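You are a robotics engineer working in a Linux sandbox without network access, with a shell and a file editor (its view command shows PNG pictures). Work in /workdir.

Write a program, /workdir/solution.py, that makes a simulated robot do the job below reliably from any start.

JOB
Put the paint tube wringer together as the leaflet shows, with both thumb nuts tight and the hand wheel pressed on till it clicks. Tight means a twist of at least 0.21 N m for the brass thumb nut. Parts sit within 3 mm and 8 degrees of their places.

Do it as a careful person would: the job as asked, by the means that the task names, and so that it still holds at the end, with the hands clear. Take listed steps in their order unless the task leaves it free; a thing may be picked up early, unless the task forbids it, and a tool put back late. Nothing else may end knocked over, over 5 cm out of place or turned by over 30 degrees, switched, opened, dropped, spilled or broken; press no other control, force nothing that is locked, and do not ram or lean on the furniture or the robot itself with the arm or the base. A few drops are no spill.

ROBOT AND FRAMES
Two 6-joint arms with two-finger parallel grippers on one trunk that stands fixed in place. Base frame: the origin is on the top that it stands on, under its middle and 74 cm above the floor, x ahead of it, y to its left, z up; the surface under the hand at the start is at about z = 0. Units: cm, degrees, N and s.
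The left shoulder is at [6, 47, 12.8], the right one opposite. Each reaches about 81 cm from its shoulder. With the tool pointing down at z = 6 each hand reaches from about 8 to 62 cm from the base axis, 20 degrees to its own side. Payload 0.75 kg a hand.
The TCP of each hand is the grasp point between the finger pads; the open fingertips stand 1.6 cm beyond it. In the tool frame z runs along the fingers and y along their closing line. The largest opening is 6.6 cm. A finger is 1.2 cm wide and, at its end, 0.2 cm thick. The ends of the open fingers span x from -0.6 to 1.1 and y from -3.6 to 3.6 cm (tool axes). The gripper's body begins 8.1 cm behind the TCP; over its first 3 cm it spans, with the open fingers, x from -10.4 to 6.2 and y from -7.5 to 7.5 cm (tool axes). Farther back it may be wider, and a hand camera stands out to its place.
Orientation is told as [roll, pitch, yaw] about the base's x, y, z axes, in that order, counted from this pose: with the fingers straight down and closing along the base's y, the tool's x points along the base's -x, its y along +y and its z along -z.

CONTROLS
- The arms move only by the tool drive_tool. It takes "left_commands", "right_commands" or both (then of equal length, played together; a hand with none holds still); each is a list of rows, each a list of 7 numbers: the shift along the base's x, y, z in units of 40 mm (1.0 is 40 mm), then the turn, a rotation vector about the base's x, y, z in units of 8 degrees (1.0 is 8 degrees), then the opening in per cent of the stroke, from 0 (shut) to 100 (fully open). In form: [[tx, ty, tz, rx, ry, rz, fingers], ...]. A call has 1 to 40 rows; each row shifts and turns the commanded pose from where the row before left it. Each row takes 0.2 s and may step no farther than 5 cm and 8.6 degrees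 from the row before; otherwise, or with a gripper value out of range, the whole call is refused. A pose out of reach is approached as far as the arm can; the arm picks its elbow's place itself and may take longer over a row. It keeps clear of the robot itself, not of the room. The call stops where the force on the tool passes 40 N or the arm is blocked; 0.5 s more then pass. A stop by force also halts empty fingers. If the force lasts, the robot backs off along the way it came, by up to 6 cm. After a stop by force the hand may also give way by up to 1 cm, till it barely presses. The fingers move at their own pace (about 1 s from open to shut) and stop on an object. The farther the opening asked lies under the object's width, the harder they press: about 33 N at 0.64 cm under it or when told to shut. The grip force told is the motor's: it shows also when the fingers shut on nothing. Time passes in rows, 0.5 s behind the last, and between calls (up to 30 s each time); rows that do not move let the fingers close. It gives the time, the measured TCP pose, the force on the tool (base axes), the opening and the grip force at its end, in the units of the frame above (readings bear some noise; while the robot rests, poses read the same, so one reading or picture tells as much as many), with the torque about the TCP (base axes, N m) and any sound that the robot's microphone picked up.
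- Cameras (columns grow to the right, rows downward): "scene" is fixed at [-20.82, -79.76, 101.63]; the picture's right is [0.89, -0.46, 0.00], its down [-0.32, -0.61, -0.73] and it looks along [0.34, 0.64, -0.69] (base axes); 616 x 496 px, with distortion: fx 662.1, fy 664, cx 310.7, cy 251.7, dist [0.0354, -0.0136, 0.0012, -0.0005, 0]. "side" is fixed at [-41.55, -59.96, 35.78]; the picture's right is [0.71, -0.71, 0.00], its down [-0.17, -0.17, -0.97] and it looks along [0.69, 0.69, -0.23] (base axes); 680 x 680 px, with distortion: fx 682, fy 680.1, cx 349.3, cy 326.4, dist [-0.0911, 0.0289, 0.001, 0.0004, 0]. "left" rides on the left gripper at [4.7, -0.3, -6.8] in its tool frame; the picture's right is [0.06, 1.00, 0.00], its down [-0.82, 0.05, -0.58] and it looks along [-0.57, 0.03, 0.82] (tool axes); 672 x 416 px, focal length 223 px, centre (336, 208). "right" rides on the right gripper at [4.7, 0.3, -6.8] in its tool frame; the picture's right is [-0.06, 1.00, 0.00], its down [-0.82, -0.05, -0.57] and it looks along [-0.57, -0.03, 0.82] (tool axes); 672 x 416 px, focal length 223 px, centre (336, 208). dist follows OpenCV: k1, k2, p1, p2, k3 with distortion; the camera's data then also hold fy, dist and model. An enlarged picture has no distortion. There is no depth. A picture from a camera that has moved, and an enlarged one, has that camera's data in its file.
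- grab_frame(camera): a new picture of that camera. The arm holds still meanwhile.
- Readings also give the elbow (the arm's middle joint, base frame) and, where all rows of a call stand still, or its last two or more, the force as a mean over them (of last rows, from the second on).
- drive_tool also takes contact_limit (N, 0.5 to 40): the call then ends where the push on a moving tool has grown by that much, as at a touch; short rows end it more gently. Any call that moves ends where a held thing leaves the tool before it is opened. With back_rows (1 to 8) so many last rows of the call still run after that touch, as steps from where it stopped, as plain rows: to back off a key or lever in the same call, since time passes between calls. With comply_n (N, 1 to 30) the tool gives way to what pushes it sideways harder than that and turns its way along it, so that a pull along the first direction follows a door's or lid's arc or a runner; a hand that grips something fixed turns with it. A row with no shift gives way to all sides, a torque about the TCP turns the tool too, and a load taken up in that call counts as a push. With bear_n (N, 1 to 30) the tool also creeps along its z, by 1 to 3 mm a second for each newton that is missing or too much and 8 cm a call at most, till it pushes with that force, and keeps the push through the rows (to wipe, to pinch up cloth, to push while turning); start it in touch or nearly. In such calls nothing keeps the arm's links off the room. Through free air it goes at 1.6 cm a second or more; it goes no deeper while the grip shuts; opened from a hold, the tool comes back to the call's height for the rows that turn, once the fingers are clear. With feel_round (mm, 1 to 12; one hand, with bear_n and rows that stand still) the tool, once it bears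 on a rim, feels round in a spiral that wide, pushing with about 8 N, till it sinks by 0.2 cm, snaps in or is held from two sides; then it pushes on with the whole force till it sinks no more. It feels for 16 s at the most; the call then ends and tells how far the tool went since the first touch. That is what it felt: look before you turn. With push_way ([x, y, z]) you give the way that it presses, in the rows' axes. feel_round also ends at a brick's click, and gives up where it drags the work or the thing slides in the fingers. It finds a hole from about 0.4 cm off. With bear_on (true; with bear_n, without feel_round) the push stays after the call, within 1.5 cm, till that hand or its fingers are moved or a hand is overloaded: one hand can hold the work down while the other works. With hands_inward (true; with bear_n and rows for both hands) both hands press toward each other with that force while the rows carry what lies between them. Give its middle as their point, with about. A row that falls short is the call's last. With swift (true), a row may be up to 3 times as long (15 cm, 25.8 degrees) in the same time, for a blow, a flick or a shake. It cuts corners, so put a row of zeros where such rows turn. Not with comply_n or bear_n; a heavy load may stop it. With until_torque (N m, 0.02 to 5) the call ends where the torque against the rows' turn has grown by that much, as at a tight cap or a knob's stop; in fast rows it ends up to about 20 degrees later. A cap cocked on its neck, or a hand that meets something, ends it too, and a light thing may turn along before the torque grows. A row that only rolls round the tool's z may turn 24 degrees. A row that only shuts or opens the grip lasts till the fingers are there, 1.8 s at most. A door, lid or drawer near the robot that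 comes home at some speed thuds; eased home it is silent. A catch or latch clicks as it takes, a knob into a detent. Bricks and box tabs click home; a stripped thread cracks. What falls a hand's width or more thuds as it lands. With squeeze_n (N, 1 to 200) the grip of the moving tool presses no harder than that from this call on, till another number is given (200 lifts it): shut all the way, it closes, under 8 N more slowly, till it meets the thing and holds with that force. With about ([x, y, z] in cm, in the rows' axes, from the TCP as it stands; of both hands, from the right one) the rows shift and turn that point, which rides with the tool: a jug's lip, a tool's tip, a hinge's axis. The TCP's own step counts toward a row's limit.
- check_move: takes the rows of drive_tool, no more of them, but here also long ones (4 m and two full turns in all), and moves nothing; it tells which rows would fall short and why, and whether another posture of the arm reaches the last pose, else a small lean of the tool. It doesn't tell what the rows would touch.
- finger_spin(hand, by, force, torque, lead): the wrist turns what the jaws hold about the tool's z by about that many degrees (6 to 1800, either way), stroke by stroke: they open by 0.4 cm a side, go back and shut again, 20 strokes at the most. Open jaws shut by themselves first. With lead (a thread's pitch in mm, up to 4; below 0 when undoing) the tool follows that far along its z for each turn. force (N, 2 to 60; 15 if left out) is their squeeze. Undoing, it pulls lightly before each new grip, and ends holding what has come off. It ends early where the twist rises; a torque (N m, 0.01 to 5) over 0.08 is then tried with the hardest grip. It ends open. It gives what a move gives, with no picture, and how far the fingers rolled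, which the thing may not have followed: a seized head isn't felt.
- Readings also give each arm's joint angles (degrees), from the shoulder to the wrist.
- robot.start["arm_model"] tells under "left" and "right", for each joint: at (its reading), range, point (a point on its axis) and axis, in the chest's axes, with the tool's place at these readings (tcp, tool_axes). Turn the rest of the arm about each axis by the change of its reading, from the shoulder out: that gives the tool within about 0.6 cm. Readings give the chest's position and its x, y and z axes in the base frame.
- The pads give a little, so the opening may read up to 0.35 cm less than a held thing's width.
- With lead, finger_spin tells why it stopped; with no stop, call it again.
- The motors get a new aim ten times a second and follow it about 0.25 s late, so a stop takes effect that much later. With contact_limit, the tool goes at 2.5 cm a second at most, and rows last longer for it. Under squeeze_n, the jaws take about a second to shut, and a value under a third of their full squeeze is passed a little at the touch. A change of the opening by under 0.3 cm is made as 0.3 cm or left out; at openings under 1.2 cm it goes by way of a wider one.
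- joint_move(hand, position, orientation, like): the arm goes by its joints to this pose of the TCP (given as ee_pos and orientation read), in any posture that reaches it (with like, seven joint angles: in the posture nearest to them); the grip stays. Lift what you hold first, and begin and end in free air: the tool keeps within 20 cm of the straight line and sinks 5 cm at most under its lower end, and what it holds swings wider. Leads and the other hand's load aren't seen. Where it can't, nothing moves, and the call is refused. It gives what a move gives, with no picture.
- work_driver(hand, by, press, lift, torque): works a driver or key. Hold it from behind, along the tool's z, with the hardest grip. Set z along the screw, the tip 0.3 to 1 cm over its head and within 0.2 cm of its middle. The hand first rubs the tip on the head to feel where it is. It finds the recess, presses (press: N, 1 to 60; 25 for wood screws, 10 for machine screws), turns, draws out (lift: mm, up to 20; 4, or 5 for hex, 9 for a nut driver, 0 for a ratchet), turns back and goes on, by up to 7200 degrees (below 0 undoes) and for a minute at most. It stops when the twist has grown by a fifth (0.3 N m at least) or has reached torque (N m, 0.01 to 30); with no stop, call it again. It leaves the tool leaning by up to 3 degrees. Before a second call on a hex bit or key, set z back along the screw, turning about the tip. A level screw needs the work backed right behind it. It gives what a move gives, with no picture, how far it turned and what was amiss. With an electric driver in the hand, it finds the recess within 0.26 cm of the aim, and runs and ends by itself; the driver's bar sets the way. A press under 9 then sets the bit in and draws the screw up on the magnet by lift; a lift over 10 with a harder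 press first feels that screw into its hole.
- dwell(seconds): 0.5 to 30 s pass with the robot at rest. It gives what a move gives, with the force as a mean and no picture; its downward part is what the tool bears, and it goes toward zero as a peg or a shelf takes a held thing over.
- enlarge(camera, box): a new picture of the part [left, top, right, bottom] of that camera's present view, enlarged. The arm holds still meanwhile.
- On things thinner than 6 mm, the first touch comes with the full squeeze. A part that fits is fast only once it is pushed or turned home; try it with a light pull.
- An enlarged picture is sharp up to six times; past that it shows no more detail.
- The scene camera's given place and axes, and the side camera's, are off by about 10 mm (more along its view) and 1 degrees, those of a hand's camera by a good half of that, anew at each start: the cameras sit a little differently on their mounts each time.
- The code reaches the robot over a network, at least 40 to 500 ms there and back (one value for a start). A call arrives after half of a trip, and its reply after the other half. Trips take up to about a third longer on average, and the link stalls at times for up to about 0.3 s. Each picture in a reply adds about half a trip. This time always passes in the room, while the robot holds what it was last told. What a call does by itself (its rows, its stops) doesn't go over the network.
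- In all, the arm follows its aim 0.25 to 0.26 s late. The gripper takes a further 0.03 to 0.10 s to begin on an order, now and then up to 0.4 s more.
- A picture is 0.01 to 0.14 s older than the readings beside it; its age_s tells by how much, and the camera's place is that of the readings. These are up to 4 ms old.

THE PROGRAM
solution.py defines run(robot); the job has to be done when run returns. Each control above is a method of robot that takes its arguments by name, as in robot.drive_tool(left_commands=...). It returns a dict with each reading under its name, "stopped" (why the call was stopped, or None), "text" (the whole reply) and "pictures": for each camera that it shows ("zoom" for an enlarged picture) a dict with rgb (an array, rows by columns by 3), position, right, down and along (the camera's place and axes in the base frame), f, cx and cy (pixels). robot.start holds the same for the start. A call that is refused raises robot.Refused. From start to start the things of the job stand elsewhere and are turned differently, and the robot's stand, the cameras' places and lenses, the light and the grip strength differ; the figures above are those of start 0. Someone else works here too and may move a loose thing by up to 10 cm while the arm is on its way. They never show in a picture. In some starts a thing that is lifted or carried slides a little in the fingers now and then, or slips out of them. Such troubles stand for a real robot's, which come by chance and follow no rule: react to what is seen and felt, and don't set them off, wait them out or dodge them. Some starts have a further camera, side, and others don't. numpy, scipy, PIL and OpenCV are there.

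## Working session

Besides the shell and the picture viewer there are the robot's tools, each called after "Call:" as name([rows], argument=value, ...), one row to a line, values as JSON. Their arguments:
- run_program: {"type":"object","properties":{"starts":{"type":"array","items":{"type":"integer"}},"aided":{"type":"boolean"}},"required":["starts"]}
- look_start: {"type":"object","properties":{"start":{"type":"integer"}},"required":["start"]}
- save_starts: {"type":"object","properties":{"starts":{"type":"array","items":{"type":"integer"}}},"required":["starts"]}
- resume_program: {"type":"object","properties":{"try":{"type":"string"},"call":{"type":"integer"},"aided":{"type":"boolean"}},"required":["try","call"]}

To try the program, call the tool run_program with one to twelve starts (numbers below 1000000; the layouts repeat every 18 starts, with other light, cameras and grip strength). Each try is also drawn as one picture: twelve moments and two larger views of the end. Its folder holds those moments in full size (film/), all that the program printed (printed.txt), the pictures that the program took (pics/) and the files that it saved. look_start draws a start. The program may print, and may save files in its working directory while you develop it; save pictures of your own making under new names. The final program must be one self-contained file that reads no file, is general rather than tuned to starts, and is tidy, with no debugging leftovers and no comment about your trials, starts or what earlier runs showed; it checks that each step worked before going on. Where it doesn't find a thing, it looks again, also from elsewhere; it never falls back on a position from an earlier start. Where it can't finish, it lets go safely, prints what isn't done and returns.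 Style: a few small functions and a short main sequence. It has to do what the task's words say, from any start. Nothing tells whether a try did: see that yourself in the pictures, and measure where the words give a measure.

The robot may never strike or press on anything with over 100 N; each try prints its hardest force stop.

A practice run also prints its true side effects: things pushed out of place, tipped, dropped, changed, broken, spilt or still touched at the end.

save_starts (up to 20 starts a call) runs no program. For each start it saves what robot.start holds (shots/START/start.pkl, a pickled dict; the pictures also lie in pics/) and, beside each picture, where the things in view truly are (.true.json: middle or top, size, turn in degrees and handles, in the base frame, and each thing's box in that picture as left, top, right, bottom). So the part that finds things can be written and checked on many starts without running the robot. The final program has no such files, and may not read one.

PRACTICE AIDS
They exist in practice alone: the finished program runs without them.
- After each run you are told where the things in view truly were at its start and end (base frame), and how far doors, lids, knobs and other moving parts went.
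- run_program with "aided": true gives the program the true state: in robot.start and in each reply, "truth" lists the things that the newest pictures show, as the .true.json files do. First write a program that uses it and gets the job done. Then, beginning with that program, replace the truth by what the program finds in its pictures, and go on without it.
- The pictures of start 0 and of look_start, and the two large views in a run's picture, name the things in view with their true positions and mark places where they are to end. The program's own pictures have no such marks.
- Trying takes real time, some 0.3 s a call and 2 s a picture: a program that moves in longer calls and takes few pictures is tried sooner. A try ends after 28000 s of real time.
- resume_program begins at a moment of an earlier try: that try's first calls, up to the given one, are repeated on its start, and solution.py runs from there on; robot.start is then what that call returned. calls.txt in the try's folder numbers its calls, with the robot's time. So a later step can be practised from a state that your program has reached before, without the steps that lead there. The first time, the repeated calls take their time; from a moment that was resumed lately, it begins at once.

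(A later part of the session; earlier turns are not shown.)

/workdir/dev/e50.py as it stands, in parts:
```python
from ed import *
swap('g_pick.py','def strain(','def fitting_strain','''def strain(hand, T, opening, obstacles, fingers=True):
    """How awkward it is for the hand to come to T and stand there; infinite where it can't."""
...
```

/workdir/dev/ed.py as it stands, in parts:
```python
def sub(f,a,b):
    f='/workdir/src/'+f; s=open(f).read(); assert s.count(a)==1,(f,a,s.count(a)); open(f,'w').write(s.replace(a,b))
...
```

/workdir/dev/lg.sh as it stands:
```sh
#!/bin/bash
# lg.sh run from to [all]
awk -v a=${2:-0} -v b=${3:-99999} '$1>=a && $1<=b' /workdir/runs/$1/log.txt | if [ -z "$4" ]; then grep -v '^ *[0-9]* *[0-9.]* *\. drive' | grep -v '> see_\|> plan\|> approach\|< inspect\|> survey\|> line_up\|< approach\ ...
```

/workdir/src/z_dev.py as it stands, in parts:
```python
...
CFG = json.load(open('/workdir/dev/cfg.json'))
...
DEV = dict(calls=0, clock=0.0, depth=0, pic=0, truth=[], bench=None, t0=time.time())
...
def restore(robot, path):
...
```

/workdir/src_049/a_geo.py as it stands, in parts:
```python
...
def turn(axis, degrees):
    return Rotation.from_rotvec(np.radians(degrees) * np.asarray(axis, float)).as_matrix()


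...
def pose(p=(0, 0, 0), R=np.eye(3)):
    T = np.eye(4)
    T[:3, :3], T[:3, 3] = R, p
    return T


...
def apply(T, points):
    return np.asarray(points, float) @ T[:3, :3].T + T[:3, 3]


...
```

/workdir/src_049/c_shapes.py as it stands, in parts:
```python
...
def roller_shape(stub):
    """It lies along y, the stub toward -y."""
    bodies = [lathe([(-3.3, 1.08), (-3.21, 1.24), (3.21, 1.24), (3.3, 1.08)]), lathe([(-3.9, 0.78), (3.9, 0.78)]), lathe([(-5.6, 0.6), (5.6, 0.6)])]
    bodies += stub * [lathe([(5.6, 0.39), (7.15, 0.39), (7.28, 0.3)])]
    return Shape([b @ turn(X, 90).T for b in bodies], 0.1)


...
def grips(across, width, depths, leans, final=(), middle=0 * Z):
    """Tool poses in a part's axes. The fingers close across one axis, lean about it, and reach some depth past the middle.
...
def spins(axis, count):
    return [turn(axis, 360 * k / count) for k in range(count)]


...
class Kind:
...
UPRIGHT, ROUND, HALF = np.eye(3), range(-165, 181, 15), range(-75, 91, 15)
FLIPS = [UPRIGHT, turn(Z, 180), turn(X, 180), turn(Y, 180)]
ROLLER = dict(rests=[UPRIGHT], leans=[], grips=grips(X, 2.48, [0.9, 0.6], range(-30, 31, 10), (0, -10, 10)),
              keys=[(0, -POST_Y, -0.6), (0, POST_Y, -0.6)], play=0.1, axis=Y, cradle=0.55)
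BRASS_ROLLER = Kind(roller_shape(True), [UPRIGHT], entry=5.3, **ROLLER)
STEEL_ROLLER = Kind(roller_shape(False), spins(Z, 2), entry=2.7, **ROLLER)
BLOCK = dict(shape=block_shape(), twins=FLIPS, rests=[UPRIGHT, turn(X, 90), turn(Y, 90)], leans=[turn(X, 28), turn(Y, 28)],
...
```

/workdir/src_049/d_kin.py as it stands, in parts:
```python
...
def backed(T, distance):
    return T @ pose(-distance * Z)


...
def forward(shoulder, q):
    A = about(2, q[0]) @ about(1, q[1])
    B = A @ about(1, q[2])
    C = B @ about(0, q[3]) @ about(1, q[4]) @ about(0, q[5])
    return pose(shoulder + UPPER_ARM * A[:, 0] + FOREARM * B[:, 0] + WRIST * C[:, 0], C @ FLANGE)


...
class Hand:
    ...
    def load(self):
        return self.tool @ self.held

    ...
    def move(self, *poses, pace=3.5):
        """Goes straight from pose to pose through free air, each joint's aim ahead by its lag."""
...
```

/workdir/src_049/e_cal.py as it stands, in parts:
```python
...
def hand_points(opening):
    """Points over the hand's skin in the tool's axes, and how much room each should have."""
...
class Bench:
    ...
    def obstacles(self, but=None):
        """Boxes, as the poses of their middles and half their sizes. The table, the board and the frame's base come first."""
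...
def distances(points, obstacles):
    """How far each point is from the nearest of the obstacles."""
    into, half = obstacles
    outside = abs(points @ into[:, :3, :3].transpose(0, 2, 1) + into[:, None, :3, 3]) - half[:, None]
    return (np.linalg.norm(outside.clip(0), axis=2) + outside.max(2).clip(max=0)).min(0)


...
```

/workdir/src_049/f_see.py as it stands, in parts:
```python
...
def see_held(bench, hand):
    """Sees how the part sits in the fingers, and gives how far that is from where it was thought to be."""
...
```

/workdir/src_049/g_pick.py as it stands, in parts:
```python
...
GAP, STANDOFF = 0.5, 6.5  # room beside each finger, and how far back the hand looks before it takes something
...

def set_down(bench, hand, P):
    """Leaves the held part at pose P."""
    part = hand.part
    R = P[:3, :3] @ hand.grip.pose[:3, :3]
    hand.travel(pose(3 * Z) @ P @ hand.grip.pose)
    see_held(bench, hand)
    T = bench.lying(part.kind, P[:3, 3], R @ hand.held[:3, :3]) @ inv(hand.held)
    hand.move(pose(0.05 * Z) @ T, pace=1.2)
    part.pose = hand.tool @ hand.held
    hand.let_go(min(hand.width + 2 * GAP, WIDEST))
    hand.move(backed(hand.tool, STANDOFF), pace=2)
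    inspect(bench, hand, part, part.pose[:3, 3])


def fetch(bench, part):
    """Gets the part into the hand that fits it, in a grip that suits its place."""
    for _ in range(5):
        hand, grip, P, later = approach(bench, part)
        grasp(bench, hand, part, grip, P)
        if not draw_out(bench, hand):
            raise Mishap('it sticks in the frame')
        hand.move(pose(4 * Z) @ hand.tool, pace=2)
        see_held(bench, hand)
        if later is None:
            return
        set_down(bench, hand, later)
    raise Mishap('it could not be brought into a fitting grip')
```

View /workdir/v/b.png

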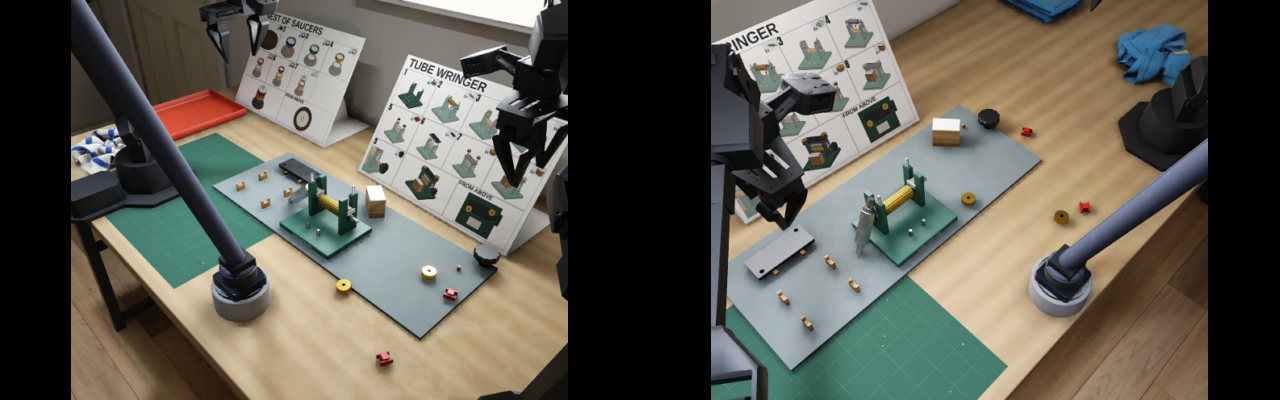

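```bash
cd /workdir; cat dev/mk.py; cat src/z_dev.py | sed -n 150,259p; cat dev/st.py; cat src/a_geo.py | sed -n 1,147p
```

```text
import sys,json,glob
cfg=dict(trace='calibrate learn_mount find_frame find_leaflet survey inspect see_held see_frame plan approach grasp set_down fetch slide_in creep_in check reach_nut tighten press_home recover put_aside rake way_to_rake')
for a in sys.argv[1:]:
    k,v=a.split('=',1)
    if k=='resume': v='/workdir/runs/'+v
    if k=='script': v='/workdir/dev/'+v
    cfg[k]=int(v) if v.isdigit() else v
json.dump(cfg,open('/workdir/dev/cfg.json','w'))
src=''.join(open(f).read() for f in sorted(glob.glob('/workdir/src/[a-z]_*.py')))
src=src.replace("json.load(open('/workdir/dev/cfg.json'))",repr(cfg))
compile(src,'solution','exec'); open('/workdir/solution.py','w').write(src)
            return self.tool[:3, 3]
        b = DEV['bench']
        P = self.tool @ self.held
        return (P - b.frame @ self.part.place)[:3, 3], np.degrees(rotvec(P[:3, :3] @ self.part.kind.align(P[:3, :3], (b.frame @ self.part.place)[:3, :3]).T)).round(1)
    a = off()
    _bear(self, way, distance, force, **k)
    log('bear', force, k or '', *a, '->', *off(), 'F', self.reply.get(self.name + '_mean force'), (self.reply['stopped'] or '')[30:90], 'HEARD', self.reply.get('heard', ''))
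Hand.bear = _borne

_roll = Hand.roll
def _rolled(self, to, **k):
    t = _roll(self, to, **k)
    log('roll', round(to), '->', round(np.degrees(self.q[5])), f'tq {t:.2f} w {self.width}', 'stop' * bool(self.reply['stopped']), [(t['centre'], t.get('yaw')) for t in DEV['truth'] if 'nut' in t['name'] and t['centre'][2] > 5 or 'frame' in t['name']])
    return t
Hand.roll = _rolled

_KINDS = [BRASS_ROLLER, STEEL_ROLLER, SPACER_BLOCK, PRESSURE_BLOCK, PLATE, NUT, BED, WHEEL]
def checkpoint(bench, tag):
    hands = {n: {k: (bench.parts.index(v) if isinstance(v, Part) else tuple(v) if isinstance(v, Grip) else v) for k, v in vars(h).items() if k not in ('robot', 'reply', 'listen')} for n, h in bench.hands.items()}
    state = dict(hands=hands, parts=[{k: v for k, v in vars(p).items() if k not in ('kind', 'place', 'tint', 'hand')} for p in bench.parts], bench={k: v for k, v in vars(bench).items() if k not in ('hands', 'parts', 'robot')})
    pickle.dump(state, open(f"ck_{DEV['calls']}.pkl", 'wb'))
    log('CHECKPOINT', tag, 'real', round(time.time() - DEV['t0']), 'cpu', round(time.process_time()))


def restore(robot, path):
    state = pickle.load(open(path, 'rb'))
    DEV['calls'] = int(path.split('_')[-1][:-4])
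    bench = Bench.__new__(Bench)
    vars(bench).update(dict(looks=0), **state['bench'])
    bench.parts, bench.hands = leaflet_steps(), {}
    for p, s in zip(bench.parts, state['parts']):
        vars(p).update(s)
        p.tight = s.get('tight', s.get('fast', p.fitted))
    for n, s in state['hands'].items():
        h = bench.hands[n] = Hand.__new__(Hand)
        vars(h).update(s, robot=robot, reply=robot.start, listen=bench.listen)
        vars(h).setdefault('order', np.eye(3)); vars(h).setdefault('knocks', 0)
        h.part = None if h.part is None else bench.parts[h.part]
        h.grip = h.grip and Grip(*h.grip)
    return bench


_line_up = line_up
def line_up(bench, hand):
    part, k = hand.part, bench.parts.index(hand.part)
    if CFG.get('drop'):
        if 'rng' not in DEV:
            DEV['rng'] = np.random.default_rng(int(abs(np.sum(hand.robot.start['pictures']['scene']['position'])) * 100))
            DEV['todrop'] = set(DEV['rng'].permutation(11)[:CFG['drop']].tolist())
        if k in DEV['todrop']:
            DEV['todrop'].remove(k)
            a, b = hand.tool[:3, 3], (bench.frame @ part.place)[:3, 3]
            t = DEV['rng'].uniform(0.05, 0.8); p = a + t * (b - a); p[2] = DEV['rng'].uniform(12, 19) if t < 0.3 else 19
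            way = unit((b - a) * [1, 1, 0]); R = Rotation.from_rotvec(t * rotvec(goal(bench, hand)[:3, :3] @ hand.tool[:3, :3].T)).as_matrix() @ hand.tool[:3, :3]
            visit(bench, hand, hand.within(pose(p - 2 * way, R)))
            hand.part = None; hand.opening = WIDEST
            hand.move(pose(3 * way) @ hand.tool)
            log('DROPPED', part.name, p)
            raise Mishap('let fall on purpose')
    _line_up(bench, hand)


class Halt(BaseException):
    pass


_assemble, _advance, _recover, _run = assemble, advance, recover, run
def assemble(bench, part):
    DEV['bench'] = bench
    if not part.done:
        _assemble(bench, part)


def advance(bench, part):
    holding = bool(bench.hands[part.hand].part)
    checkpoint(bench, ('on stud ' if part.fitted else 'holding ' if holding else 'before ') + part.name)
    if bench.parts.index(part) >= CFG.get('stop', 99) or holding and bench.parts.index(part) >= CFG.get('hold', 99):
        raise Halt
    _advance(bench, part)


def recover(bench, part):
    checkpoint(bench, 'mishap ' + part.name)
    DEV['mishaps'] = DEV.get('mishaps', 0) + 1
    if DEV['mishaps'] > CFG.get('mishaps', 99):
        raise Halt
    _recover(bench, part)


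def run(robot):
    global Bench, prepare
    robot = Spy(robot)
    try:
        if CFG.get('resume'):
            bench = DEV['bench'] = restore(robot, CFG['resume'])
            if CFG.get('script'):
                exec(open(CFG['script']).read(), dict(globals(), bench=bench, robot=robot))
            Bench, prepare = (lambda robot: bench), (lambda bench: None)
        elif CFG.get('script'):
            bench = DEV['bench'] = Bench(robot)
            prepare(bench)
            exec(open(CFG['script']).read(), dict(globals(), bench=bench, robot=robot))
        _run(robot)
    except Halt:
        pass
    except Exception:
        log(traceback.format_exc())
        print(traceback.format_exc()[-400:])
    pickle.dump((DRIVES, VIEWS), open('data.pkl', 'wb'))
    log('END real', round(time.time() - DEV['t0']))
from lib import *
def load(path):
    state = pickle.load(open('/workdir/runs/'+path,'rb'))
    bench = Bench.__new__(Bench)
    vars(bench).update(dict(looks=0), **state['bench'])
    bench.parts, bench.hands = leaflet_steps(), {}
    for p, s in zip(bench.parts, state['parts']):
        vars(p).update(s)
    for n, s in state['hands'].items():
        h = bench.hands[n] = Hand.__new__(Hand)
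        vars(h).update(s, robot=None, reply=None)
        h.part = None if h.part is None else bench.parts[h.part]
        h.grip = h.grip and Grip(*h.grip)
    return bench

def view_at(run, call, bench, hand, width=6.6):
    """The calibrated view of an enlarge call."""
    d='/workdir/runs/'+run
    calls=[int(l.split()[0]) for l in open(d+'/calls.txt') if 'enlarge' in l]
    pics=sorted(glob.glob(d+'/pics/*_zoom.json'),key=lambda f:int(f.split('/')[-1].split('_')[0]))
    f=pics[calls.index(call)]
    s=json.load(open(f)); s['rgb']=cv2.imread(f[:-5]+'.png')[...,::-1]
    s0=json.load(open(d+f'/pics/000_{hand.name}.json'))
    m=pose([4.7,-0.3*hand.side,-6.8],Rotation.from_matrix(np.c_[[0.06*hand.side,1,0],[-0.82,0.05*hand.side,-0.575],[-0.572,0.033*hand.side,0.82]]).as_matrix())
    tool=hand.at(joints(hand.shoulder,campose(s)@inv(m)))
    return View(s,tool@hand.mount,[(fingers_shape(width),tool)]),tool

def view2(run,call,first,hand,width):
    d='/workdir/runs/'+run
    calls=[int(l.split()[0]) for l in open(d+'/calls.txt') if 'enlarge' in l and int(l.split()[0])>first]
    pics=sorted(glob.glob(d+'/pics/*_zoom.json'),key=lambda f:int(f.split('/')[-1].split('_')[0]))
    pics=pics[-len(calls):]
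    f=pics[calls.index(call)]
    s=json.load(open(f)); s['rgb']=cv2.imread(f[:-5]+'.png')[...,::-1]
    m=pose([4.7,-0.3*hand.side,-6.8],Rotation.from_matrix(np.c_[[0.06*hand.side,1,0],[-0.82,0.05*hand.side,-0.575],[-0.572,0.033*hand.side,0.82]]).as_matrix())
    tool=hand.at(joints(hand.shoulder,campose(s)@inv(m)))
    return View(s,tool@hand.mount,[(fingers_shape(width),tool)])
import collections
import copy
import dataclasses
import functools
import itertools
import re

import cv2
import numpy as np
from scipy.optimize import least_squares
from scipy.spatial import ConvexHull
from scipy.spatial.transform import Rotation

X, Y, Z = np.eye(3)


# ---------------------------------------------------------------- poses

def unit(v):
    return v / np.linalg.norm(v, axis=-1, keepdims=True)


def turn(axis, degrees):
    return Rotation.from_rotvec(np.radians(degrees) * np.asarray(axis, float)).as_matrix()


def rotvec(R):
    return Rotation.from_matrix(R).as_rotvec()


def pose(p=(0, 0, 0), R=np.eye(3)):
    T = np.eye(4)
    T[:3, :3], T[:3, 3] = R, p
    return T


def inv(T):
    return pose(-T[:3, :3].T @ T[:3, 3], T[:3, :3].T)


def apply(T, points):
    return np.asarray(points, float) @ T[:3, :3].T + T[:3, 3]


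def twist(T):
    """A pose as six numbers: shift and rotation vector."""
    return np.r_[T[:3, 3], rotvec(T[:3, :3])]


def untwist(v):
    return pose(v[:3], Rotation.from_rotvec(v[3:]).as_matrix())


def between(a, b):
    """The angle between two directions, in degrees."""
    return np.degrees(np.arctan2(np.linalg.norm(np.cross(a, b)), a @ b))


def onto(a, b):
    """The least turn that takes direction a to direction b."""
    return turn(unit(np.cross(a, b) + 1e-12), between(a, b))


# ---------------------------------------------------------------- shapes

def box(x, y, z):
    return np.array([(a, b, c) for a in x for b in y for c in z], float)


def lathe(rings, at=(0, 0), sides=40):
    """Corners of a convex round body about z, from (height, radius) pairs."""
    a = np.arange(sides) * 2 * np.pi / sides
    return np.vstack([np.c_[at[0] + r * np.cos(a), at[1] + r * np.sin(a), np.full(sides, z)] for z, r in rings])


class Shape:
    """A union of convex bodies, with points along its edges to compare with pictures."""

    def __init__(self, bodies, spacing, holes=(), plain=()):
        hulls = [ConvexHull(b) for b in [*bodies, *plain]]
        self.corners = np.vstack([h.points[h.vertices] for h in hulls])
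        self.radius = np.linalg.norm(np.ptp(self.corners, axis=0)) / 2
        self.planes = [np.unique(h.equations.round(6), axis=0) for h in hulls]
        rows = [self.edge_points(h, spacing) for h in hulls[:len(bodies)]]
        rows = np.vstack(rows) if rows else np.zeros((0, 12))
        rows = rows[self.stands_out(rows)]
        for centre, radius, up in holes:
            a = np.linspace(0, 2 * np.pi, int(24 * radius / spacing) + 16, endpoint=False)
            out = np.c_[np.cos(a), np.sin(a), 0 * a]
            rows = np.vstack([rows, np.c_[centre + radius * out, np.cross(Z, out), np.tile(np.r_[0, 0, up, 0, 0, up], (len(a), 1))]])
        self.rows = rows
        self.keep(slice(None))

    def keep(self, which):
        self.points, self.along, self.n1, self.n2 = np.split(self.rows[which], 4, axis=1)
        bend = (self.n1 * self.n2).sum(1)
        self.sharp = (bend < 0.915) | (bend > 0.999999)

    @staticmethod
    def edge_points(hull, spacing):
        rows, normals = [], hull.equations[:, :3]
        for i, (corners, beside) in enumerate(zip(hull.simplices, hull.neighbors)):
            for k, j in enumerate(beside):
                if j > i and normals[i] @ normals[j] < 0.9999:
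                    a, b = hull.points[np.delete(corners, k)]
                    n = int(np.linalg.norm(b - a) / spacing + (0.618 * len(rows)) % 1) or int(len(rows) % 2 == 0)
                    t = (np.arange(n)[:, None] + 0.5) / max(n, 1)
                    rows.append(np.c_[a + t * (b - a), np.tile(np.r_[unit(b - a), normals[i], normals[j]], (n, 1))])
        return np.vstack(rows)

    def stands_out(self, rows):
        """Tells the edges of the union from those that are buried or lie flush with another body."""
        p, along, n1, n2 = np.split(rows, 4, axis=1)
        filled = 0
        for a in (np.arange(16) + 0.5) * np.pi / 8:
            filled = filled + self.inside(p + 0.01 * (np.cos(a) * n1 + np.sin(a) * np.cross(along, n1)))
        covered = self.inside(p + 0.01 * unit(n1 + n2))
        return (filled < 16) & ((filled < 8) | (filled > 9) | (~covered & ((n1 * n2).sum(1) > 0.9)))

    def inside(self, points, margin=0.0):
        hit = np.zeros(len(points), bool)
        for planes in self.planes:
            hit |= (points @ planes[:, :3].T + planes[:, 3]).max(1) < margin
        return hit

    def hides(self, eye, points, margin=-0.015):
        """Which of the points this shape hides from the eye (all in its own axes)."""
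        hidden = np.zeros(len(points), bool)
        for planes in self.planes:
            start = planes[:, :3] @ eye + planes[:, 3] - margin
            rate = (points - eye) @ planes[:, :3].T
            t = -start / np.where(abs(rate) < 1e-9, 1e-9, rate)
            hidden |= np.where(rate < 0, t, 0).max(1) < np.where(rate >= 0, t, 1).min(1).clip(max=1)
        return hidden

    def holding(self, things):
        """This shape with other (shape, pose) in it, which may hide its edges."""
        whole = copy.copy(self)
        whole.planes = self.planes + [planes @ inv(T) for shape, T in things for planes in shape.planes]
        return whole

    def facing(self, eye):
        """Edge points that show from the eye if nothing is in the way, and which of them are outline."""
        a, b = ((eye - self.points) * self.n1).sum(1) > 0, ((eye - self.points) * self.n2).sum(1) > 0
        return (a != b) | (a & b & self.sharp), a != b
```

```bash
cd /workdir; grep -h -B3 "left the fingers" runs/04[0-9]_start*/log.txt | grep -v "^--" | grep "drive\|move" | cut -c1-200 | head -30; grep -c "left the fingers" runs/04[0-9]_start*/printed.txt | grep -v ":0"; ls runs/049_start156/*.pkl; dev/lg.sh 049_start156 0 999 | grep "CHECKPOINT\|DROPPED" | head -30
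```

```text
 241  661.6  . drive_ l 6  [23.85  9.08 17.26] w 0.0 F [-0.8  0.5 -0.9] tq [-0.15, -0.02, 0.01] stopped in row 6 (left hand): the held thing left the tool; the commanded pose is now the measured one h
 455 1049.0   . drive_ r 40  [ 9.22 -8.98 16.36] w 0.0 F [ 1.6 -2.4 -1.3] tq [0.16, 0.02, 0.19] stopped in row 5 (right hand): the held thing left the tool; the commanded pose is now the measured one 
 329 1115.2   . drive_ l 4  [12.07  2.97  1.66] w 3.91 F [-0.6 -1.9  4.3] tq [0.32, -0.05, -0.03]  
 330 1116.6   . drive_ l 1 {'squeeze_n': 200} [12.04  2.98  1.61] w 2.62 F [-1.   1.4  6.6] tq [-0.01, -0.11, 0.02]  
 331 1119.0  . drive_ l 5  [12.17  2.75  5.71] w 0.0 F [-0.2  1.5 -0.8] tq [-0.08, 0.01, 0.03] stopped in row 5 (left hand): the held thing left the tool; the commanded pose is now the measured one st
 183  644.9  . drive_ l 18 {'bear_n': 5, 'push_way': [0.0, 0.0, 1.0]} [38.86 22.17 11.71] w 4.52 F [ 1.1  0.  -7.9] tq [-0.25, -0.18, -0.02]  
 184  648.7  . drive_ l 14  [36.1  24.73  8.06] w 0.0 F [-0.6  0.5 -0.9] tq [-0.19, -0.13, 0.03] stopped in row 13 (left hand): the held thing left the tool; the commanded pose is now the measured one
 712 1926.7  . drive_ r 7  [19.23 19.48 10.42] w 0.0 F [  0.7 -19.5   7.9] tq [-0.33, -0.01, 0.09]  stops so far: 6, the hardest at 40 N
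 492 1208.3   . drive_ l 4  [10.43 -9.89  4.94] w 6.6 F [-1.9 12.3 -0.3] tq [0.26, 0.08, -0.01]  
 493 1210.0   . drive_ l 1 {'squeeze_n': 200} [10.44 -9.94  4.95] w 5.5 F [-1.1  8.   0.9] tq [0.25, 0.12, 0.0]  
 494 1212.3  . drive_ l 5  [10.48 -9.95  8.92] w 0.0 F [-0.4  6.9 -2.1] tq [-0.24, 0.05, 0.07] stopped in row 5 (left hand): the held thing left the tool; the commanded pose is now the measured one st
 462 1284.6   . drive_ l 5  [36.81  1.6   4.69] w 6.58 F [-1.7  1.6  1.2] tq [0.04, -0.09, -0.01]  
 463 1287.0   . drive_ l 1 {'squeeze_n': 200} [36.86  1.67  4.5 ] w 5.5 F [ 2.9 -5.2  8.7] tq [0.32, 0.25, 0.05]  
 464 1289.4  . drive_ l 5  [37.02  1.43  8.61] w 0.0 F [ 2.6 -4.5  1.4] tq [0.08, -0.04, 0.01] stopped in row 5 (left hand): the held thing left the tool; the commanded pose is now the measured one st
 292  966.0  . drive_ l 6  [30.66  9.06 17.08] w 0.0 F [ 0.1 -0.1  1. ] tq [0.07, 0.01, 0.0] stopped in row 1 (left hand): the held thing left the tool; the commanded pose is now the measured one stop
 651 1557.4  . drive_ r 26  [33.7  -1.32  6.39] w 0.0 F [-3.2 -6.8  0.2] tq [0.26, -0.11, 0.09]  stops so far: 10, the hardest at 40 N
 323  804.0   . drive_ r 4  [ 31.84 -21.36   2.62] w 3.72 F [0.8 1.3 4.2] tq [-0.17, 0.19, 0.02]  
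 324  805.1   . drive_ r 1 {'squeeze_n': 200} [ 31.82 -21.39   2.57] w 2.69 F [-4.2 -3.6  5.2] tq [0.12, -0.12, -0.01]  
 325  807.2  . drive_ r 4  [ 32.09 -21.05   6.83] w 0.0 F [-1.  -0.8  0.1] tq [-0.02, -0.07, 0.0] stopped in row 4 (right hand): the held thing left the tool; the commanded pose is now the measured on
 245  697.4   . drive_ l 4  [34.54 23.4   2.81] w 5.63 F [ 2.3 -0.1  4.7] tq [0.13, 0.25, 0.02]  
 246  699.0   . drive_ l 1 {'squeeze_n': 200} [34.52 23.41  2.78] w 4.53 F [0.4 0.3 4. ] tq [-0.17, -0.11, 0.03]  
 247  700.9  . drive_ l 4  [34.61 23.38  7.17] w 0.0 F [-1.5  0.6 -0.9] tq [0.0, -0.08, -0.02] stopped in row 4 (left hand): the held thing left the tool; the commanded pose is now the measured one st
 418 1038.2   HEARD drive_tool thud
 418 1038.2   . drive_ r 19  [  1.2  -17.91  18.87] w 0.0 F [ 1.   0.  -0.7] tq [0.09, 0.06, 0.0] stopped in row 6 (right hand): the held thing left the tool; the commanded pose is now the measured on
 626 1633.6   . drive_ l 4  [37.22 11.99  5.29] w 6.57 F [ 0.8 -1.6  4. ] tq [0.15, 0.14, 0.03]  
 627 1635.2   . drive_ l 1 {'squeeze_n': 200} [37.24 11.97  5.25] w 5.49 F [ 0.2 -2.8 11.8] tq [0.42, 0.3, 0.18]  
 628 1637.2  . drive_ l 5  [37.29 11.77  9.38] w 0.0 F [ 2.1 -1.4  1.2] tq [0.12, 0.19, 0.05] stopped in row 5 (left hand): the held thing left the tool; the commanded pose is now the measured one sto
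runs/040_start36/printed.txt:1
runs/040_start39/printed.txt:1
runs/043_start39/printed.txt:1
runs/044_start55/printed.txt:1
runs/044_start65/printed.txt:1
runs/045_start76/printed.txt:1
runs/045_start85/printed.txt:1
runs/045_start86/printed.txt:1
runs/045_start88/printed.txt:1
runs/047_start108/printed.txt:1
runs/047_start122/printed.txt:1
runs/048_start127/printed.txt:1
runs/048_start129/printed.txt:2
runs/049_start146/printed.txt:1
runs/049_start156/ck_105.pkl
runs/049_start156/ck_107.pkl
runs/049_start156/ck_117.pkl
runs/049_start156/ck_134.pkl
runs/049_start156/ck_149.pkl
runs/049_start156/ck_158.pkl
runs/049_start156/ck_160.pkl
runs/049_start156/ck_170.pkl
runs/049_start156/ck_221.pkl
runs/049_start156/ck_231.pkl
runs/049_start156/ck_281.pkl
runs/049_start156/ck_291.pkl
runs/049_start156/ck_341.pkl
runs/049_start156/ck_351.pkl
runs/049_start156/ck_398.pkl
runs/049_start156/ck_408.pkl
runs/049_start156/ck_458.pkl
runs/049_start156/ck_468.pkl
runs/049_start156/ck_515.pkl
runs/049_start156/ck_52.pkl
runs/049_start156/ck_525.pkl
runs/049_start156/ck_575.pkl
runs/049_start156/ck_585.pkl
runs/049_start156/ck_61.pkl
runs/049_start156/ck_74.pkl
runs/049_start156/ck_82.pkl
runs/049_start156/ck_96.pkl
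runs/049_start156/data.pkl
 52 242.2 CHECKPOINT before brass roller real 999 cpu 161
 61 263.4 CHECKPOINT holding brass roller real 1034 cpu 164
 74 288.4 CHECKPOINT before white spacer block real 1106 cpu 170
 82 308.8 CHECKPOINT holding white spacer block real 1143 cpu 175
 96 334.3 CHECKPOINT before white spacer block real 1209 cpu 181
 105 352.4 CHECKPOINT holding white spacer block real 1241 cpu 184
 107 357.6 DROPPED white spacer block [28.31 -3.37 15.82]
 107 357.6 CHECKPOINT mishap white spacer block real 1248 cpu 184
 117 377.1 CHECKPOINT before white spacer block real 1289 cpu 189
 134 446.1 CHECKPOINT holding white spacer block real 1507 cpu 228
 149 473.6 CHECKPOINT before steel roller real 1580 cpu 235
 158 494.9 CHECKPOINT holding steel roller real 1618 cpu 239
 160 500.4 DROPPED steel roller [31.65 16.54 19. ]
 160 500.4 CHECKPOINT mishap steel roller real 1626 cpu 239
 170 519.1 CHECKPOINT before steel roller real 1671 cpu 244
 221 714.2 CHECKPOINT mishap steel roller real 2136 cpu 370
 231 747.7 CHECKPOINT before steel roller real 2171 cpu 374
 281 962.7 CHECKPOINT mishap steel roller real 2733 cpu 521
 291 997.0 CHECKPOINT before steel roller real 2759 cpu 526
 341 1185.8 CHECKPOINT mishap steel roller real 3184 cpu 644
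 351 1218.4 CHECKPOINT before steel roller real 3219 cpu 649
 398 1409.2 CHECKPOINT mishap steel roller real 3656 cpu 774
 408 1445.6 CHECKPOINT before steel roller real 3685 cpu 780
 458 1677.2 CHECKPOINT mishap steel roller real 4064 cpu 939
 468 1708.9 CHECKPOINT before steel roller real 4091 cpu 945
 515 1884.4 CHECKPOINT mishap steel roller real 4366 cpu 1051
 525 1916.9 CHECKPOINT before steel roller real 4392 cpu 1055
 575 2095.9 CHECKPOINT mishap steel roller real 4673 cpu 1162
 585 2126.3 CHECKPOINT before steel roller real 4702 cpu 1166
```

```bash
cd /workdir; for s in 144 151; do echo == $s; awk '/CHECKPOINT on stud/{n++} n>=1' runs/049_start$s/log.txt | awk '/CHECKPOINT before tube/{exit} {print}' | grep -B1 -A0 " roll \|squeeze_n': 200\|reach_nut [-0-9]" | grep -v "^--\|see \|> reach" | sed 's/  */ /g' | cut -c1-190 > /tmp/n$s.txt; done; grep -n "reach_nut" /tmp/n144.txt | head -20; sed -n 62,100p /tmp/n144.txt
```

```text
== 144
== 151
4: 365 981.0 < reach_nut 0.66 cpu 0.5
11: 373 997.4 < reach_nut 0.58 cpu 0.6
18: 381 1012.6 < reach_nut 0.47 cpu 0.7
25: 391 1030.8 < reach_nut 0.38 cpu 0.6
32: 399 1047.3 < reach_nut 0.32 cpu 0.6
39: 407 1063.3 < reach_nut 0.27 cpu 0.4
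46: 415 1078.5 < reach_nut 0.14 cpu 0.6
53: 425 1096.2 < reach_nut 0.06 cpu 0.5
69: 473 1205.0 < reach_nut 0.78 cpu 0.3
76: 481 1221.2 < reach_nut 0.67 cpu 0.3
83: 490 1237.9 < reach_nut 0.58 cpu 0.4
90: 499 1254.7 < reach_nut 0.49 cpu 0.4
97: 507 1271.2 < reach_nut 0.40 cpu 0.3
104: 515 1285.9 < reach_nut 0.34 cpu 0.3
111: 523 1302.6 < reach_nut 0.26 cpu 0.5
118: 531 1318.5 < reach_nut 0.18 cpu 0.4
 450 1166.4 . drive_ l 4 [11.9 4.03 2.14] w 3.75 F [-0.3 -2. 4. ] tq [0.26, 0.01, -0.03] 
 451 1167.7 . drive_ l 1 {'squeeze_n': 200} [11.92 4.09 2.05] w 2.7 F [ 0.5 -4.5 8.3] tq [0.26, 0.06, 0.0] 
 465 1190.3 < slide_in None cpu 6.1
 466 1193.7 . drive_ l 1 {'squeeze_n': 200} [29.31 13.66 13.92] w 4.29 F [-1.9 2.1 0.7] tq [-0.19, -0.13, 0.06] 
 471 1202.0 . drive_ l 9 [29.52 13.4 19.83] w 4.29 F [ 1.3 -1.1 3.2] tq [0.21, 0.14, 0.03] 
 471 1202.0 roll -160 -> -160 tq -0.03 w 4.29 []
 473 1205.0 . drive_ l 8 [29.28 13.89 13.62] w 4.29 F [ 1. -1.8 4.9] tq [0.19, 0.16, 0.0] 
 473 1205.0 < reach_nut 0.78 cpu 0.3
 475 1211.4 . drive_ l 14 {'until_torque': 0.12, 'bear_n': 3} [29.19 13.67 13.18] w 2.65 F [ 1. -4.6 10.9] tq [0.03, 0.09, 0.03] 
 475 1211.4 roll 160 -> 160 tq 0.03 w 2.65 []
 476 1212.6 . drive_ l 1 {'squeeze_n': 200} [29.29 13.84 13.01] w 4.46 F [-0.5 0.3 2.5] tq [-0.06, -0.09, 0.04] 
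 479 1218.8 . drive_ l 14 [29.39 13.71 16.08] w 4.46 F [-3.6 4.9 -1.6] tq [-0.17, -0.1, 0.0] 
 479 1218.8 roll -160 -> -160 tq 0.00 w 4.46 []
 481 1221.2 . drive_ l 5 [29.28 13.8 13.42] w 4.46 F [ 2. -1. 4.9] tq [0.15, 0.16, -0.01] 
 481 1221.2 < reach_nut 0.67 cpu 0.3
 483 1226.8 . drive_ l 14 {'until_torque': 0.12, 'bear_n': 3} [29.29 13.59 12.97] w 2.65 F [ 0.2 -3.2 5.3] tq [-0.21, -0.16, 0.04] 
 483 1226.8 roll 160 -> 159 tq 0.04 w 2.65 []
 484 1228.0 . drive_ l 1 {'squeeze_n': 200} [29.08 13.54 12.97] w 4.43 F [-1.2 -1.1 5. ] tq [-0.16, -0.15, -0.02] 
 487 1234.1 . drive_ l 14 [29.41 13.26 16.53] w 4.43 F [ 1.1 -1.8 4.8] tq [0.2, 0.13, 0.0] 
 487 1234.1 roll -160 -> -159 tq 0.00 w 4.43 []
 490 1237.9 . drive_ l 3 [29.46 13.91 13.6 ] w 4.43 F [ 1.7 -1.9 4.3] tq [0.17, 0.21, 0.01] 
 490 1237.9 < reach_nut 0.58 cpu 0.4
 492 1243.5 . drive_ l 14 {'until_torque': 0.12} [29.18 13.75 13.3 ] w 2.7 F [-0.2 -2.7 7.1] tq [-0.23, 0.04, 0.06] 
 492 1243.5 roll 160 -> 159 tq 0.06 w 2.7 []
 493 1244.7 . drive_ l 1 {'squeeze_n': 200} [29.4 13.92 13.28] w 4.4 F [-1.7 0.9 1.4] tq [-0.01, -0.04, 0.04] 
 496 1250.9 . drive_ l 14 [29.46 13.89 16.35] w 4.4 F [-0.7 0.6 3.5] tq [0.16, 0.11, -0.03] 
 496 1250.9 roll -160 -> -159 tq 0.03 w 4.4 []
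 499 1254.7 . drive_ l 3 [29.29 14.03 13.54] w 4.4 F [ 1.2 -2.3 4.7] tq [0.16, 0.14, 0.03] 
 499 1254.7 < reach_nut 0.49 cpu 0.4
 501 1261.3 . drive_ l 14 {'until_torque': 0.12} [28.99 14.1 13.16] w 2.67 F [-1.3 0.2 9.3] tq [0.31, 0.18, 0.0] 
 501 1261.3 roll 160 -> 160 tq 0.00 w 2.67 []
 502 1262.5 . drive_ l 1 {'squeeze_n': 200} [29.16 13.99 13.14] w 4.35 F [-1. 0.7 1.6] tq [0.14, 0.17, 0.01] 
 505 1268.8 . drive_ l 14 [29.18 14.01 16.1 ] w 4.35 F [-0.2 -1. 2.9] tq [0.11, 0.07, -0.03] 
 505 1268.8 roll -160 -> -160 tq 0.03 w 4.35 []
 507 1271.2 . drive_ l 5 [29.28 14.17 13.73] w 4.35 F [ 1.3 -1.5 4.7] tq [0.19, 0.15, -0.04] 
 507 1271.2 < reach_nut 0.40 cpu 0.3
 509 1276.3 . drive_ l 14 {'until_torque': 0.12} [29.17 13.99 13.53] w 2.7 F [ 0.5 -0.8 2.9] tq [-0.3, 0.01, 0.08] 
 509 1276.3 roll 160 -> 159 tq 0.08 w 2.7 []
 510 1277.4 . drive_ l 1 {'squeeze_n': 200} [29.25 14.13 13.47] w 4.4 F [-0.4 -0.3 0.9] tq [-0.19, -0.13, 0.04] 
```

```bash
cd /workdir; dev/lg.sh 049_start144 413 430 all | grep -v " see " | cut -c1-230; echo; dev/lg.sh 049_start151 0 9999 all | grep -n "reach_nut [-0-9]" | tail -2
```

```text
 413 1075.8 . drive_ l 14 [32.48 4.7 16.74] w 4.43 F [-2.4 3.9 0.5] tq [0.01, -0.01, -0.01] 
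 413 1075.8 roll -160 -> -159 tq 0.01 w 4.43 []
 415 1078.5 . drive_ l 5 [32.2 4.8 13.74] w 4.43 F [ 2.9 -3.2 4.3] tq [0.16, 0.11, -0.04] 
 415 1078.5 < reach_nut 0.14 cpu 0.6
 416 1080.0 . drive_ l 1 {'squeeze_n': 23} [32.29 4.85 13.71] w 2.7 F [ 2.3 -3.7 7.6] tq [0.23, -0.07, -0.04] 
 417 1084.0 . drive_ l 14 {'until_torque': 0.12} [32.92 5.16 13.6 ] w 2.43 F [5. 1.4 5.1] tq [-0.09, 0.02, -0.05] stopped in row 13 (left hand): the torque grew by the amount asked; the commanded pose is now the measured
 417 1084.0 roll 160 -> 76 tq -0.05 w 2.43 stop []
 418 1085.3 . drive_ l 1 {'squeeze_n': 200} [32.42 4.71 13.57] w 4.37 F [ 2.1 -2. 0.6] tq [0.08, -0.03, -0.01] 
 419 1086.9 . drive_ l 4 [32.44 4.61 16.76] w 4.37 F [-1.1 2.2 -6.5] tq [-0.16, -0.18, -0.01] 
 419 1086.9 > reach_nut left thumb nut
 420 1087.9 . joint_ l 0 {'hand': 'left', 'position': [32.44, 4.61, 16.76], 'orientation': [0.2, -3.2, -132.3]} [32.41 4.66 16.62] w 4.37 F [ 1.1 -2.2 4.5] tq [0.13, 0.08, -0.02] 
 421 1090.9 . drive_ l 11 [32.36 4.71 16.12] w 4.37 F [-4.8 9.2 -2.6] tq [-0.15, -0.02, 0.01] 
 421 1090.9 roll -160 -> -160 tq -0.01 w 4.37 []
 423 1093.5 . drive_ l 5 [32.29 4.91 13.21] w 4.37 F [ 5.9 -9.3 3. ] tq [0.13, 0.22, 0.0] 
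 424 1094.8 . drive_ l 3 [32.43 4.69 14.04] w 4.37 F [-2.2 4.4 -5.6] tq [-0.23, -0.05, 0.02] 
 425 1096.2 . drive_ l 3 [32.26 4.86 13.47] w 4.37 F [ 9.7 -14.3 2. ] tq [0.21, 0.06, -0.04] 
 425 1096.2 < reach_nut 0.06 cpu 0.5
 426 1097.7 . drive_ l 1 {'squeeze_n': 200} [32.25 4.89 13.44] w 2.65 F [ 6.6 -9.9 0. ] tq [0.22, -0.05, 0.04] 
 427 1098.7 . drive_ l 1 [32.25 4.9 13.44] w 2.67 F [ 5.3 -5.8 0. ] tq [-0.07, -0.09, 0.41] 
 427 1098.7 roll -157 -> -159 tq 0.41 w 2.67 []
 428 1099.8 . drive_ l 1 {'squeeze_n': 200} [32.19 4.89 13.46] w 4.35 F [ 4.5 -7. -1.9] tq [-0.19, -0.14, 0.02] 
 429 1101.3 . drive_ l 4 [32.27 4.71 16.43] w 4.35 F [-0.2 0.1 -6.6] tq [-0.13, -0.15, 0.01] 
 429 1101.3 < tighten None cpu 4.7
 429 1101.3 CHECKPOINT before thumb nut real 2684 cpu 371
 429 1101.3 > fetch thumb nut
 429 1101.3 > approach thumb nut
 429 1101.3 > survey (thumb nut)
 429 1101.3 > plan thumb nut
 429 1101.3 < plan (right,grip(w2.77 z[ 0. 0. -1.] p[0. 0. 1.25] True),[ 31.64 -21.11 1.55],[12. 4. 0.7]) cpu 5.3
 430 1115.0 . drive_ l 38 [25.34 31.79 31.92] w 4.35 F [ 6. -4.7 6.2] tq [-0.15, -0.17, -0.03] 

1209: 571 1576.0 < reach_nut 0.18 cpu 0.4
1221: 579 1592.0 < reach_nut 0.15 cpu 0.4
```

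```bash
cd /workdir/dev; cat > e60.py <<'EOF'
from ed import *
sub('c_shapes.py', "ROLLER = dict(rests=[UPRIGHT], leans=[], grips=grips(X, 2.48, [0.9, 0.6], range(-30, 31, 10), (0, -10, 10)),",
 "ROLLER = dict(rests=[UPRIGHT], grips=grips(X, 2.48, [0.9, 0.6], range(-40, 41, 10), (0, -10, 10)),")
sub('c_shapes.py', "BRASS_ROLLER = Kind(roller_shape(True), [UPRIGHT], entry=5.3, **ROLLER)", "BRASS_ROLLER = Kind(roller_shape(True), [UPRIGHT], leans=[turn(X, a) for a in (45, 20, 62, -45, -20, -62)], entry=5.3, **ROLLER)")
sub('c_shapes.py', "STEEL_ROLLER = Kind(roller_shape(False), spins(Z, 2), entry=2.7, **ROLLER)", "STEEL_ROLLER = Kind(roller_shape(False), spins(Z, 2), leans=BRASS_ROLLER.leans[:3], entry=2.7, **ROLLER)")
sub('g_pick.py', '''def set_down(bench, hand, P):''', '''def lift(bench, hand):
    """Lifts the held part straight up, or draws it back the way the hand came if something stands over either."""
    points = np.vstack([apply(hand.load, hand.part.kind.shape.corners), apply(hand.tool, hand_points(hand.grip.width)[0])])
    free = all(distances(points + h * Z, bench.obstacles()).min() > 0.2 for h in range(4, 13, 2))
    hand.move(pose(4 * Z) @ hand.tool if free else backed(hand.tool, STANDOFF), pace=2)


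def set_down(bench, hand, P):''')
sub('g_pick.py', '''        hand.move(pose(4 * Z) @ hand.tool, pace=2)
        see_held(bench, hand)
        if later''', '''        lift(bench, hand)
        see_held(bench, hand)
        if later''')
sub('z_dev.py', "            bench = DEV['bench'] = restore(robot, CFG['resume'])", """            def far(p):
                s = pickle.load(open(p, 'rb'))['hands']
                return sum(np.linalg.norm(forward(h['shoulder'], h['q'])[:3, 3] - robot.start[n + '_ee_pos']) for n, h in s.items())
            bench = DEV['bench'] = restore(robot, min(CFG['resume'].split(','), key=far))
            first = next(i for i, p in enumerate(bench.parts) if not p.done)
            if CFG.get('more'):
                CFG['stop'] = first + CFG['more']""")
EOF
PYTHONPATH=. python3 e60.py; sed -i "s|if k=='resume': v='/workdir/runs/'+v|if k=='resume': v=','.join('/workdir/runs/'+x for x in v.split(','))|; s|put_aside rake|put_aside lift rake|" mk.py; cat ed.py; cat lib.py | head -20; cd ..; sed -n 1,149p src/z_dev.py | grep -n "KIND\|NAMES\|def " | head -30
```

```text
def sub(f,a,b):
    f='/workdir/src/'+f; s=open(f).read(); assert s.count(a)==1,(f,a,s.count(a)); open(f,'w').write(s.replace(a,b))
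def swap(f,first,after,new):
    """Replaces from the text `first` up to the text `after`."""
    f='/workdir/src/'+f; s=open(f).read(); i=s.index(first); j=s.index(after,i+1) if after else len(s); open(f,'w').write(s[:i]+new+s[j:])
import sys,glob,pickle,json,time
sys.path.insert(0,'/workdir/dev')
LOG=[]
for _f in sorted(glob.glob('/workdir/src/[a-y]_*.py')): exec(compile(open(_f).read(),_f,'exec'))
from mont import mont
np.set_printoptions(precision=2,suppress=True,linewidth=250)
def draw(view,items,scale=1,im=None,text=None):
    if im is None: im=cv2.resize(view.rgb[...,::-1],None,fx=scale,fy=scale,interpolation=cv2.INTER_CUBIC)
    for k,(shape,T) in enumerate(items):
        idx=shown(view,shape,T,most=5000)
        for u in view.project(apply(T,shape.points[idx])):
            u=(u+.5)*scale-.5
            cv2.circle(im,(int(round(u[0]*8)),int(round(u[1]*8))),6,[(255,0,255),(0,0,255),(255,128,0),(0,200,255)][k%4],-1,cv2.LINE_AA,3)
    if text: cv2.putText(im,text,(4,22),0,0.8,(0,255,255),2)
    return im
def campose(s):
    R=np.c_[s['right'],s['down'],s['along']]; u,_,v=np.linalg.svd(R)
    return pose(s['position'],u@v)
ST=[1,3,4,6,7,8,9,10,14,17]
def shots(st): return pickle.load(open(f'/workdir/runs/012_start{st}/log.pkl','rb'))[1]
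13:def log(*a):
18:    def __init__(self, robot):
21:    def __getattr__(self, name):
22:        def call(**k):
42:def _draw(view, shape, T, text):
51:def _name(shape):
58:def _near(T, name):
70:def search(view, shape, guesses, doubt, keep=6, allowed=lambda T: True):
81:def _show(x):
92:def _wrap(name):
94:    def g(*a, **k):
116:def _nudged(self, points, goals, way, play):
125:def _driven(self, aims, **options):
136:def inspect(bench, hand, part, spot, *a, **k):
147:def _borne(self, way, distance, force, **k):
148:    def off():
```

```bash
cd /workdir; python3 dev/mk.py resume=049_start142/ck_167.pkl,049_start156/ck_170.pkl,049_start157/ck_324.pkl more=1 mishaps=2 real=1500
```

```text
(no output)
```

Call:
resume_program(try="049_start142", call=167)

```text
start 142: the program ran to its end; ended at 792 s after 73 calls; force stops 0; side effects: none; picture: runs/050_start142/film.png
truly, at the start (base frame, cm): brass roller middle [20.0, 23.2, 2.4], turned -55.0 degrees; steel roller middle [26.5, 24.0, 2.4], turned -56.0 degrees; white spacer block middle [13.2, 2.5, 0.7], turned -118.0 degrees; red pressure block middle [27.0, -25.1, 1.3], turned -161.0 degrees; white spacer block middle [22.5, -14.8, 1.3], turned 21.0 degrees; red pressure block middle [8.7, -25.6, 0.7], turned -114.0 degrees; bridge plate middle [34.5, 24.0, 1.8], turned -90.0 degrees; tube bed middle [36.7, 1.4, 3.0], turned 52.0 degrees; brass thumb nut middle [14.9, -10.6, 0.8], turned -2.0 degrees; brass thumb nut middle [28.5, -19.3, 1.3], turned 62.0 degrees; hand wheel middle [39.2, -24.5, 2.1], turned 62.0 degrees; wringer leaflet middle [54.8, -5.8, 13.3], turned -93.0 degrees; wringer frame middle [24.0, 4.0, 6.5], turned -90.0 degrees; wringer board middle [28.0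, 4.0, 1.3], turned -90.0 degrees
truly, at the end (base frame, cm): brass roller middle [26.0, 3.0, 5.8], turned -1.0 degrees; steel roller middle [26.0, 4.0, 8.5], turned -1.0 degrees; white spacer block middle [26.0, -0.6, 7.1], turned 90.0 degrees; red pressure block middle [27.0, -25.1, 1.3], turned -161.0 degrees; white spacer block middle [26.0, 8.4, 7.1], turned 90.0 degrees; red pressure block middle [8.7, -25.6, 0.7], turned -114.0 degrees; bridge plate middle [34.5, 24.0, 1.8], turned -90.0 degrees; tube bed middle [36.7, 1.4, 3.0], turned 52.0 degrees; brass thumb nut middle [14.9, -10.6, 0.8], turned -2.0 degrees; brass thumb nut middle [28.5, -19.3, 1.3], turned 62.0 degrees; hand wheel middle [39.2, -24.5, 2.1], turned 62.0 degrees; wringer frame middle [24.0, 4.0, 6.5], turned -90.0 degrees; wringer board middle [28.0, 4.0, 1.3], turned -90.0 degrees; wringer leaflet middle [54.8, -5.8, 13.3], turned -93.0 degrees
```

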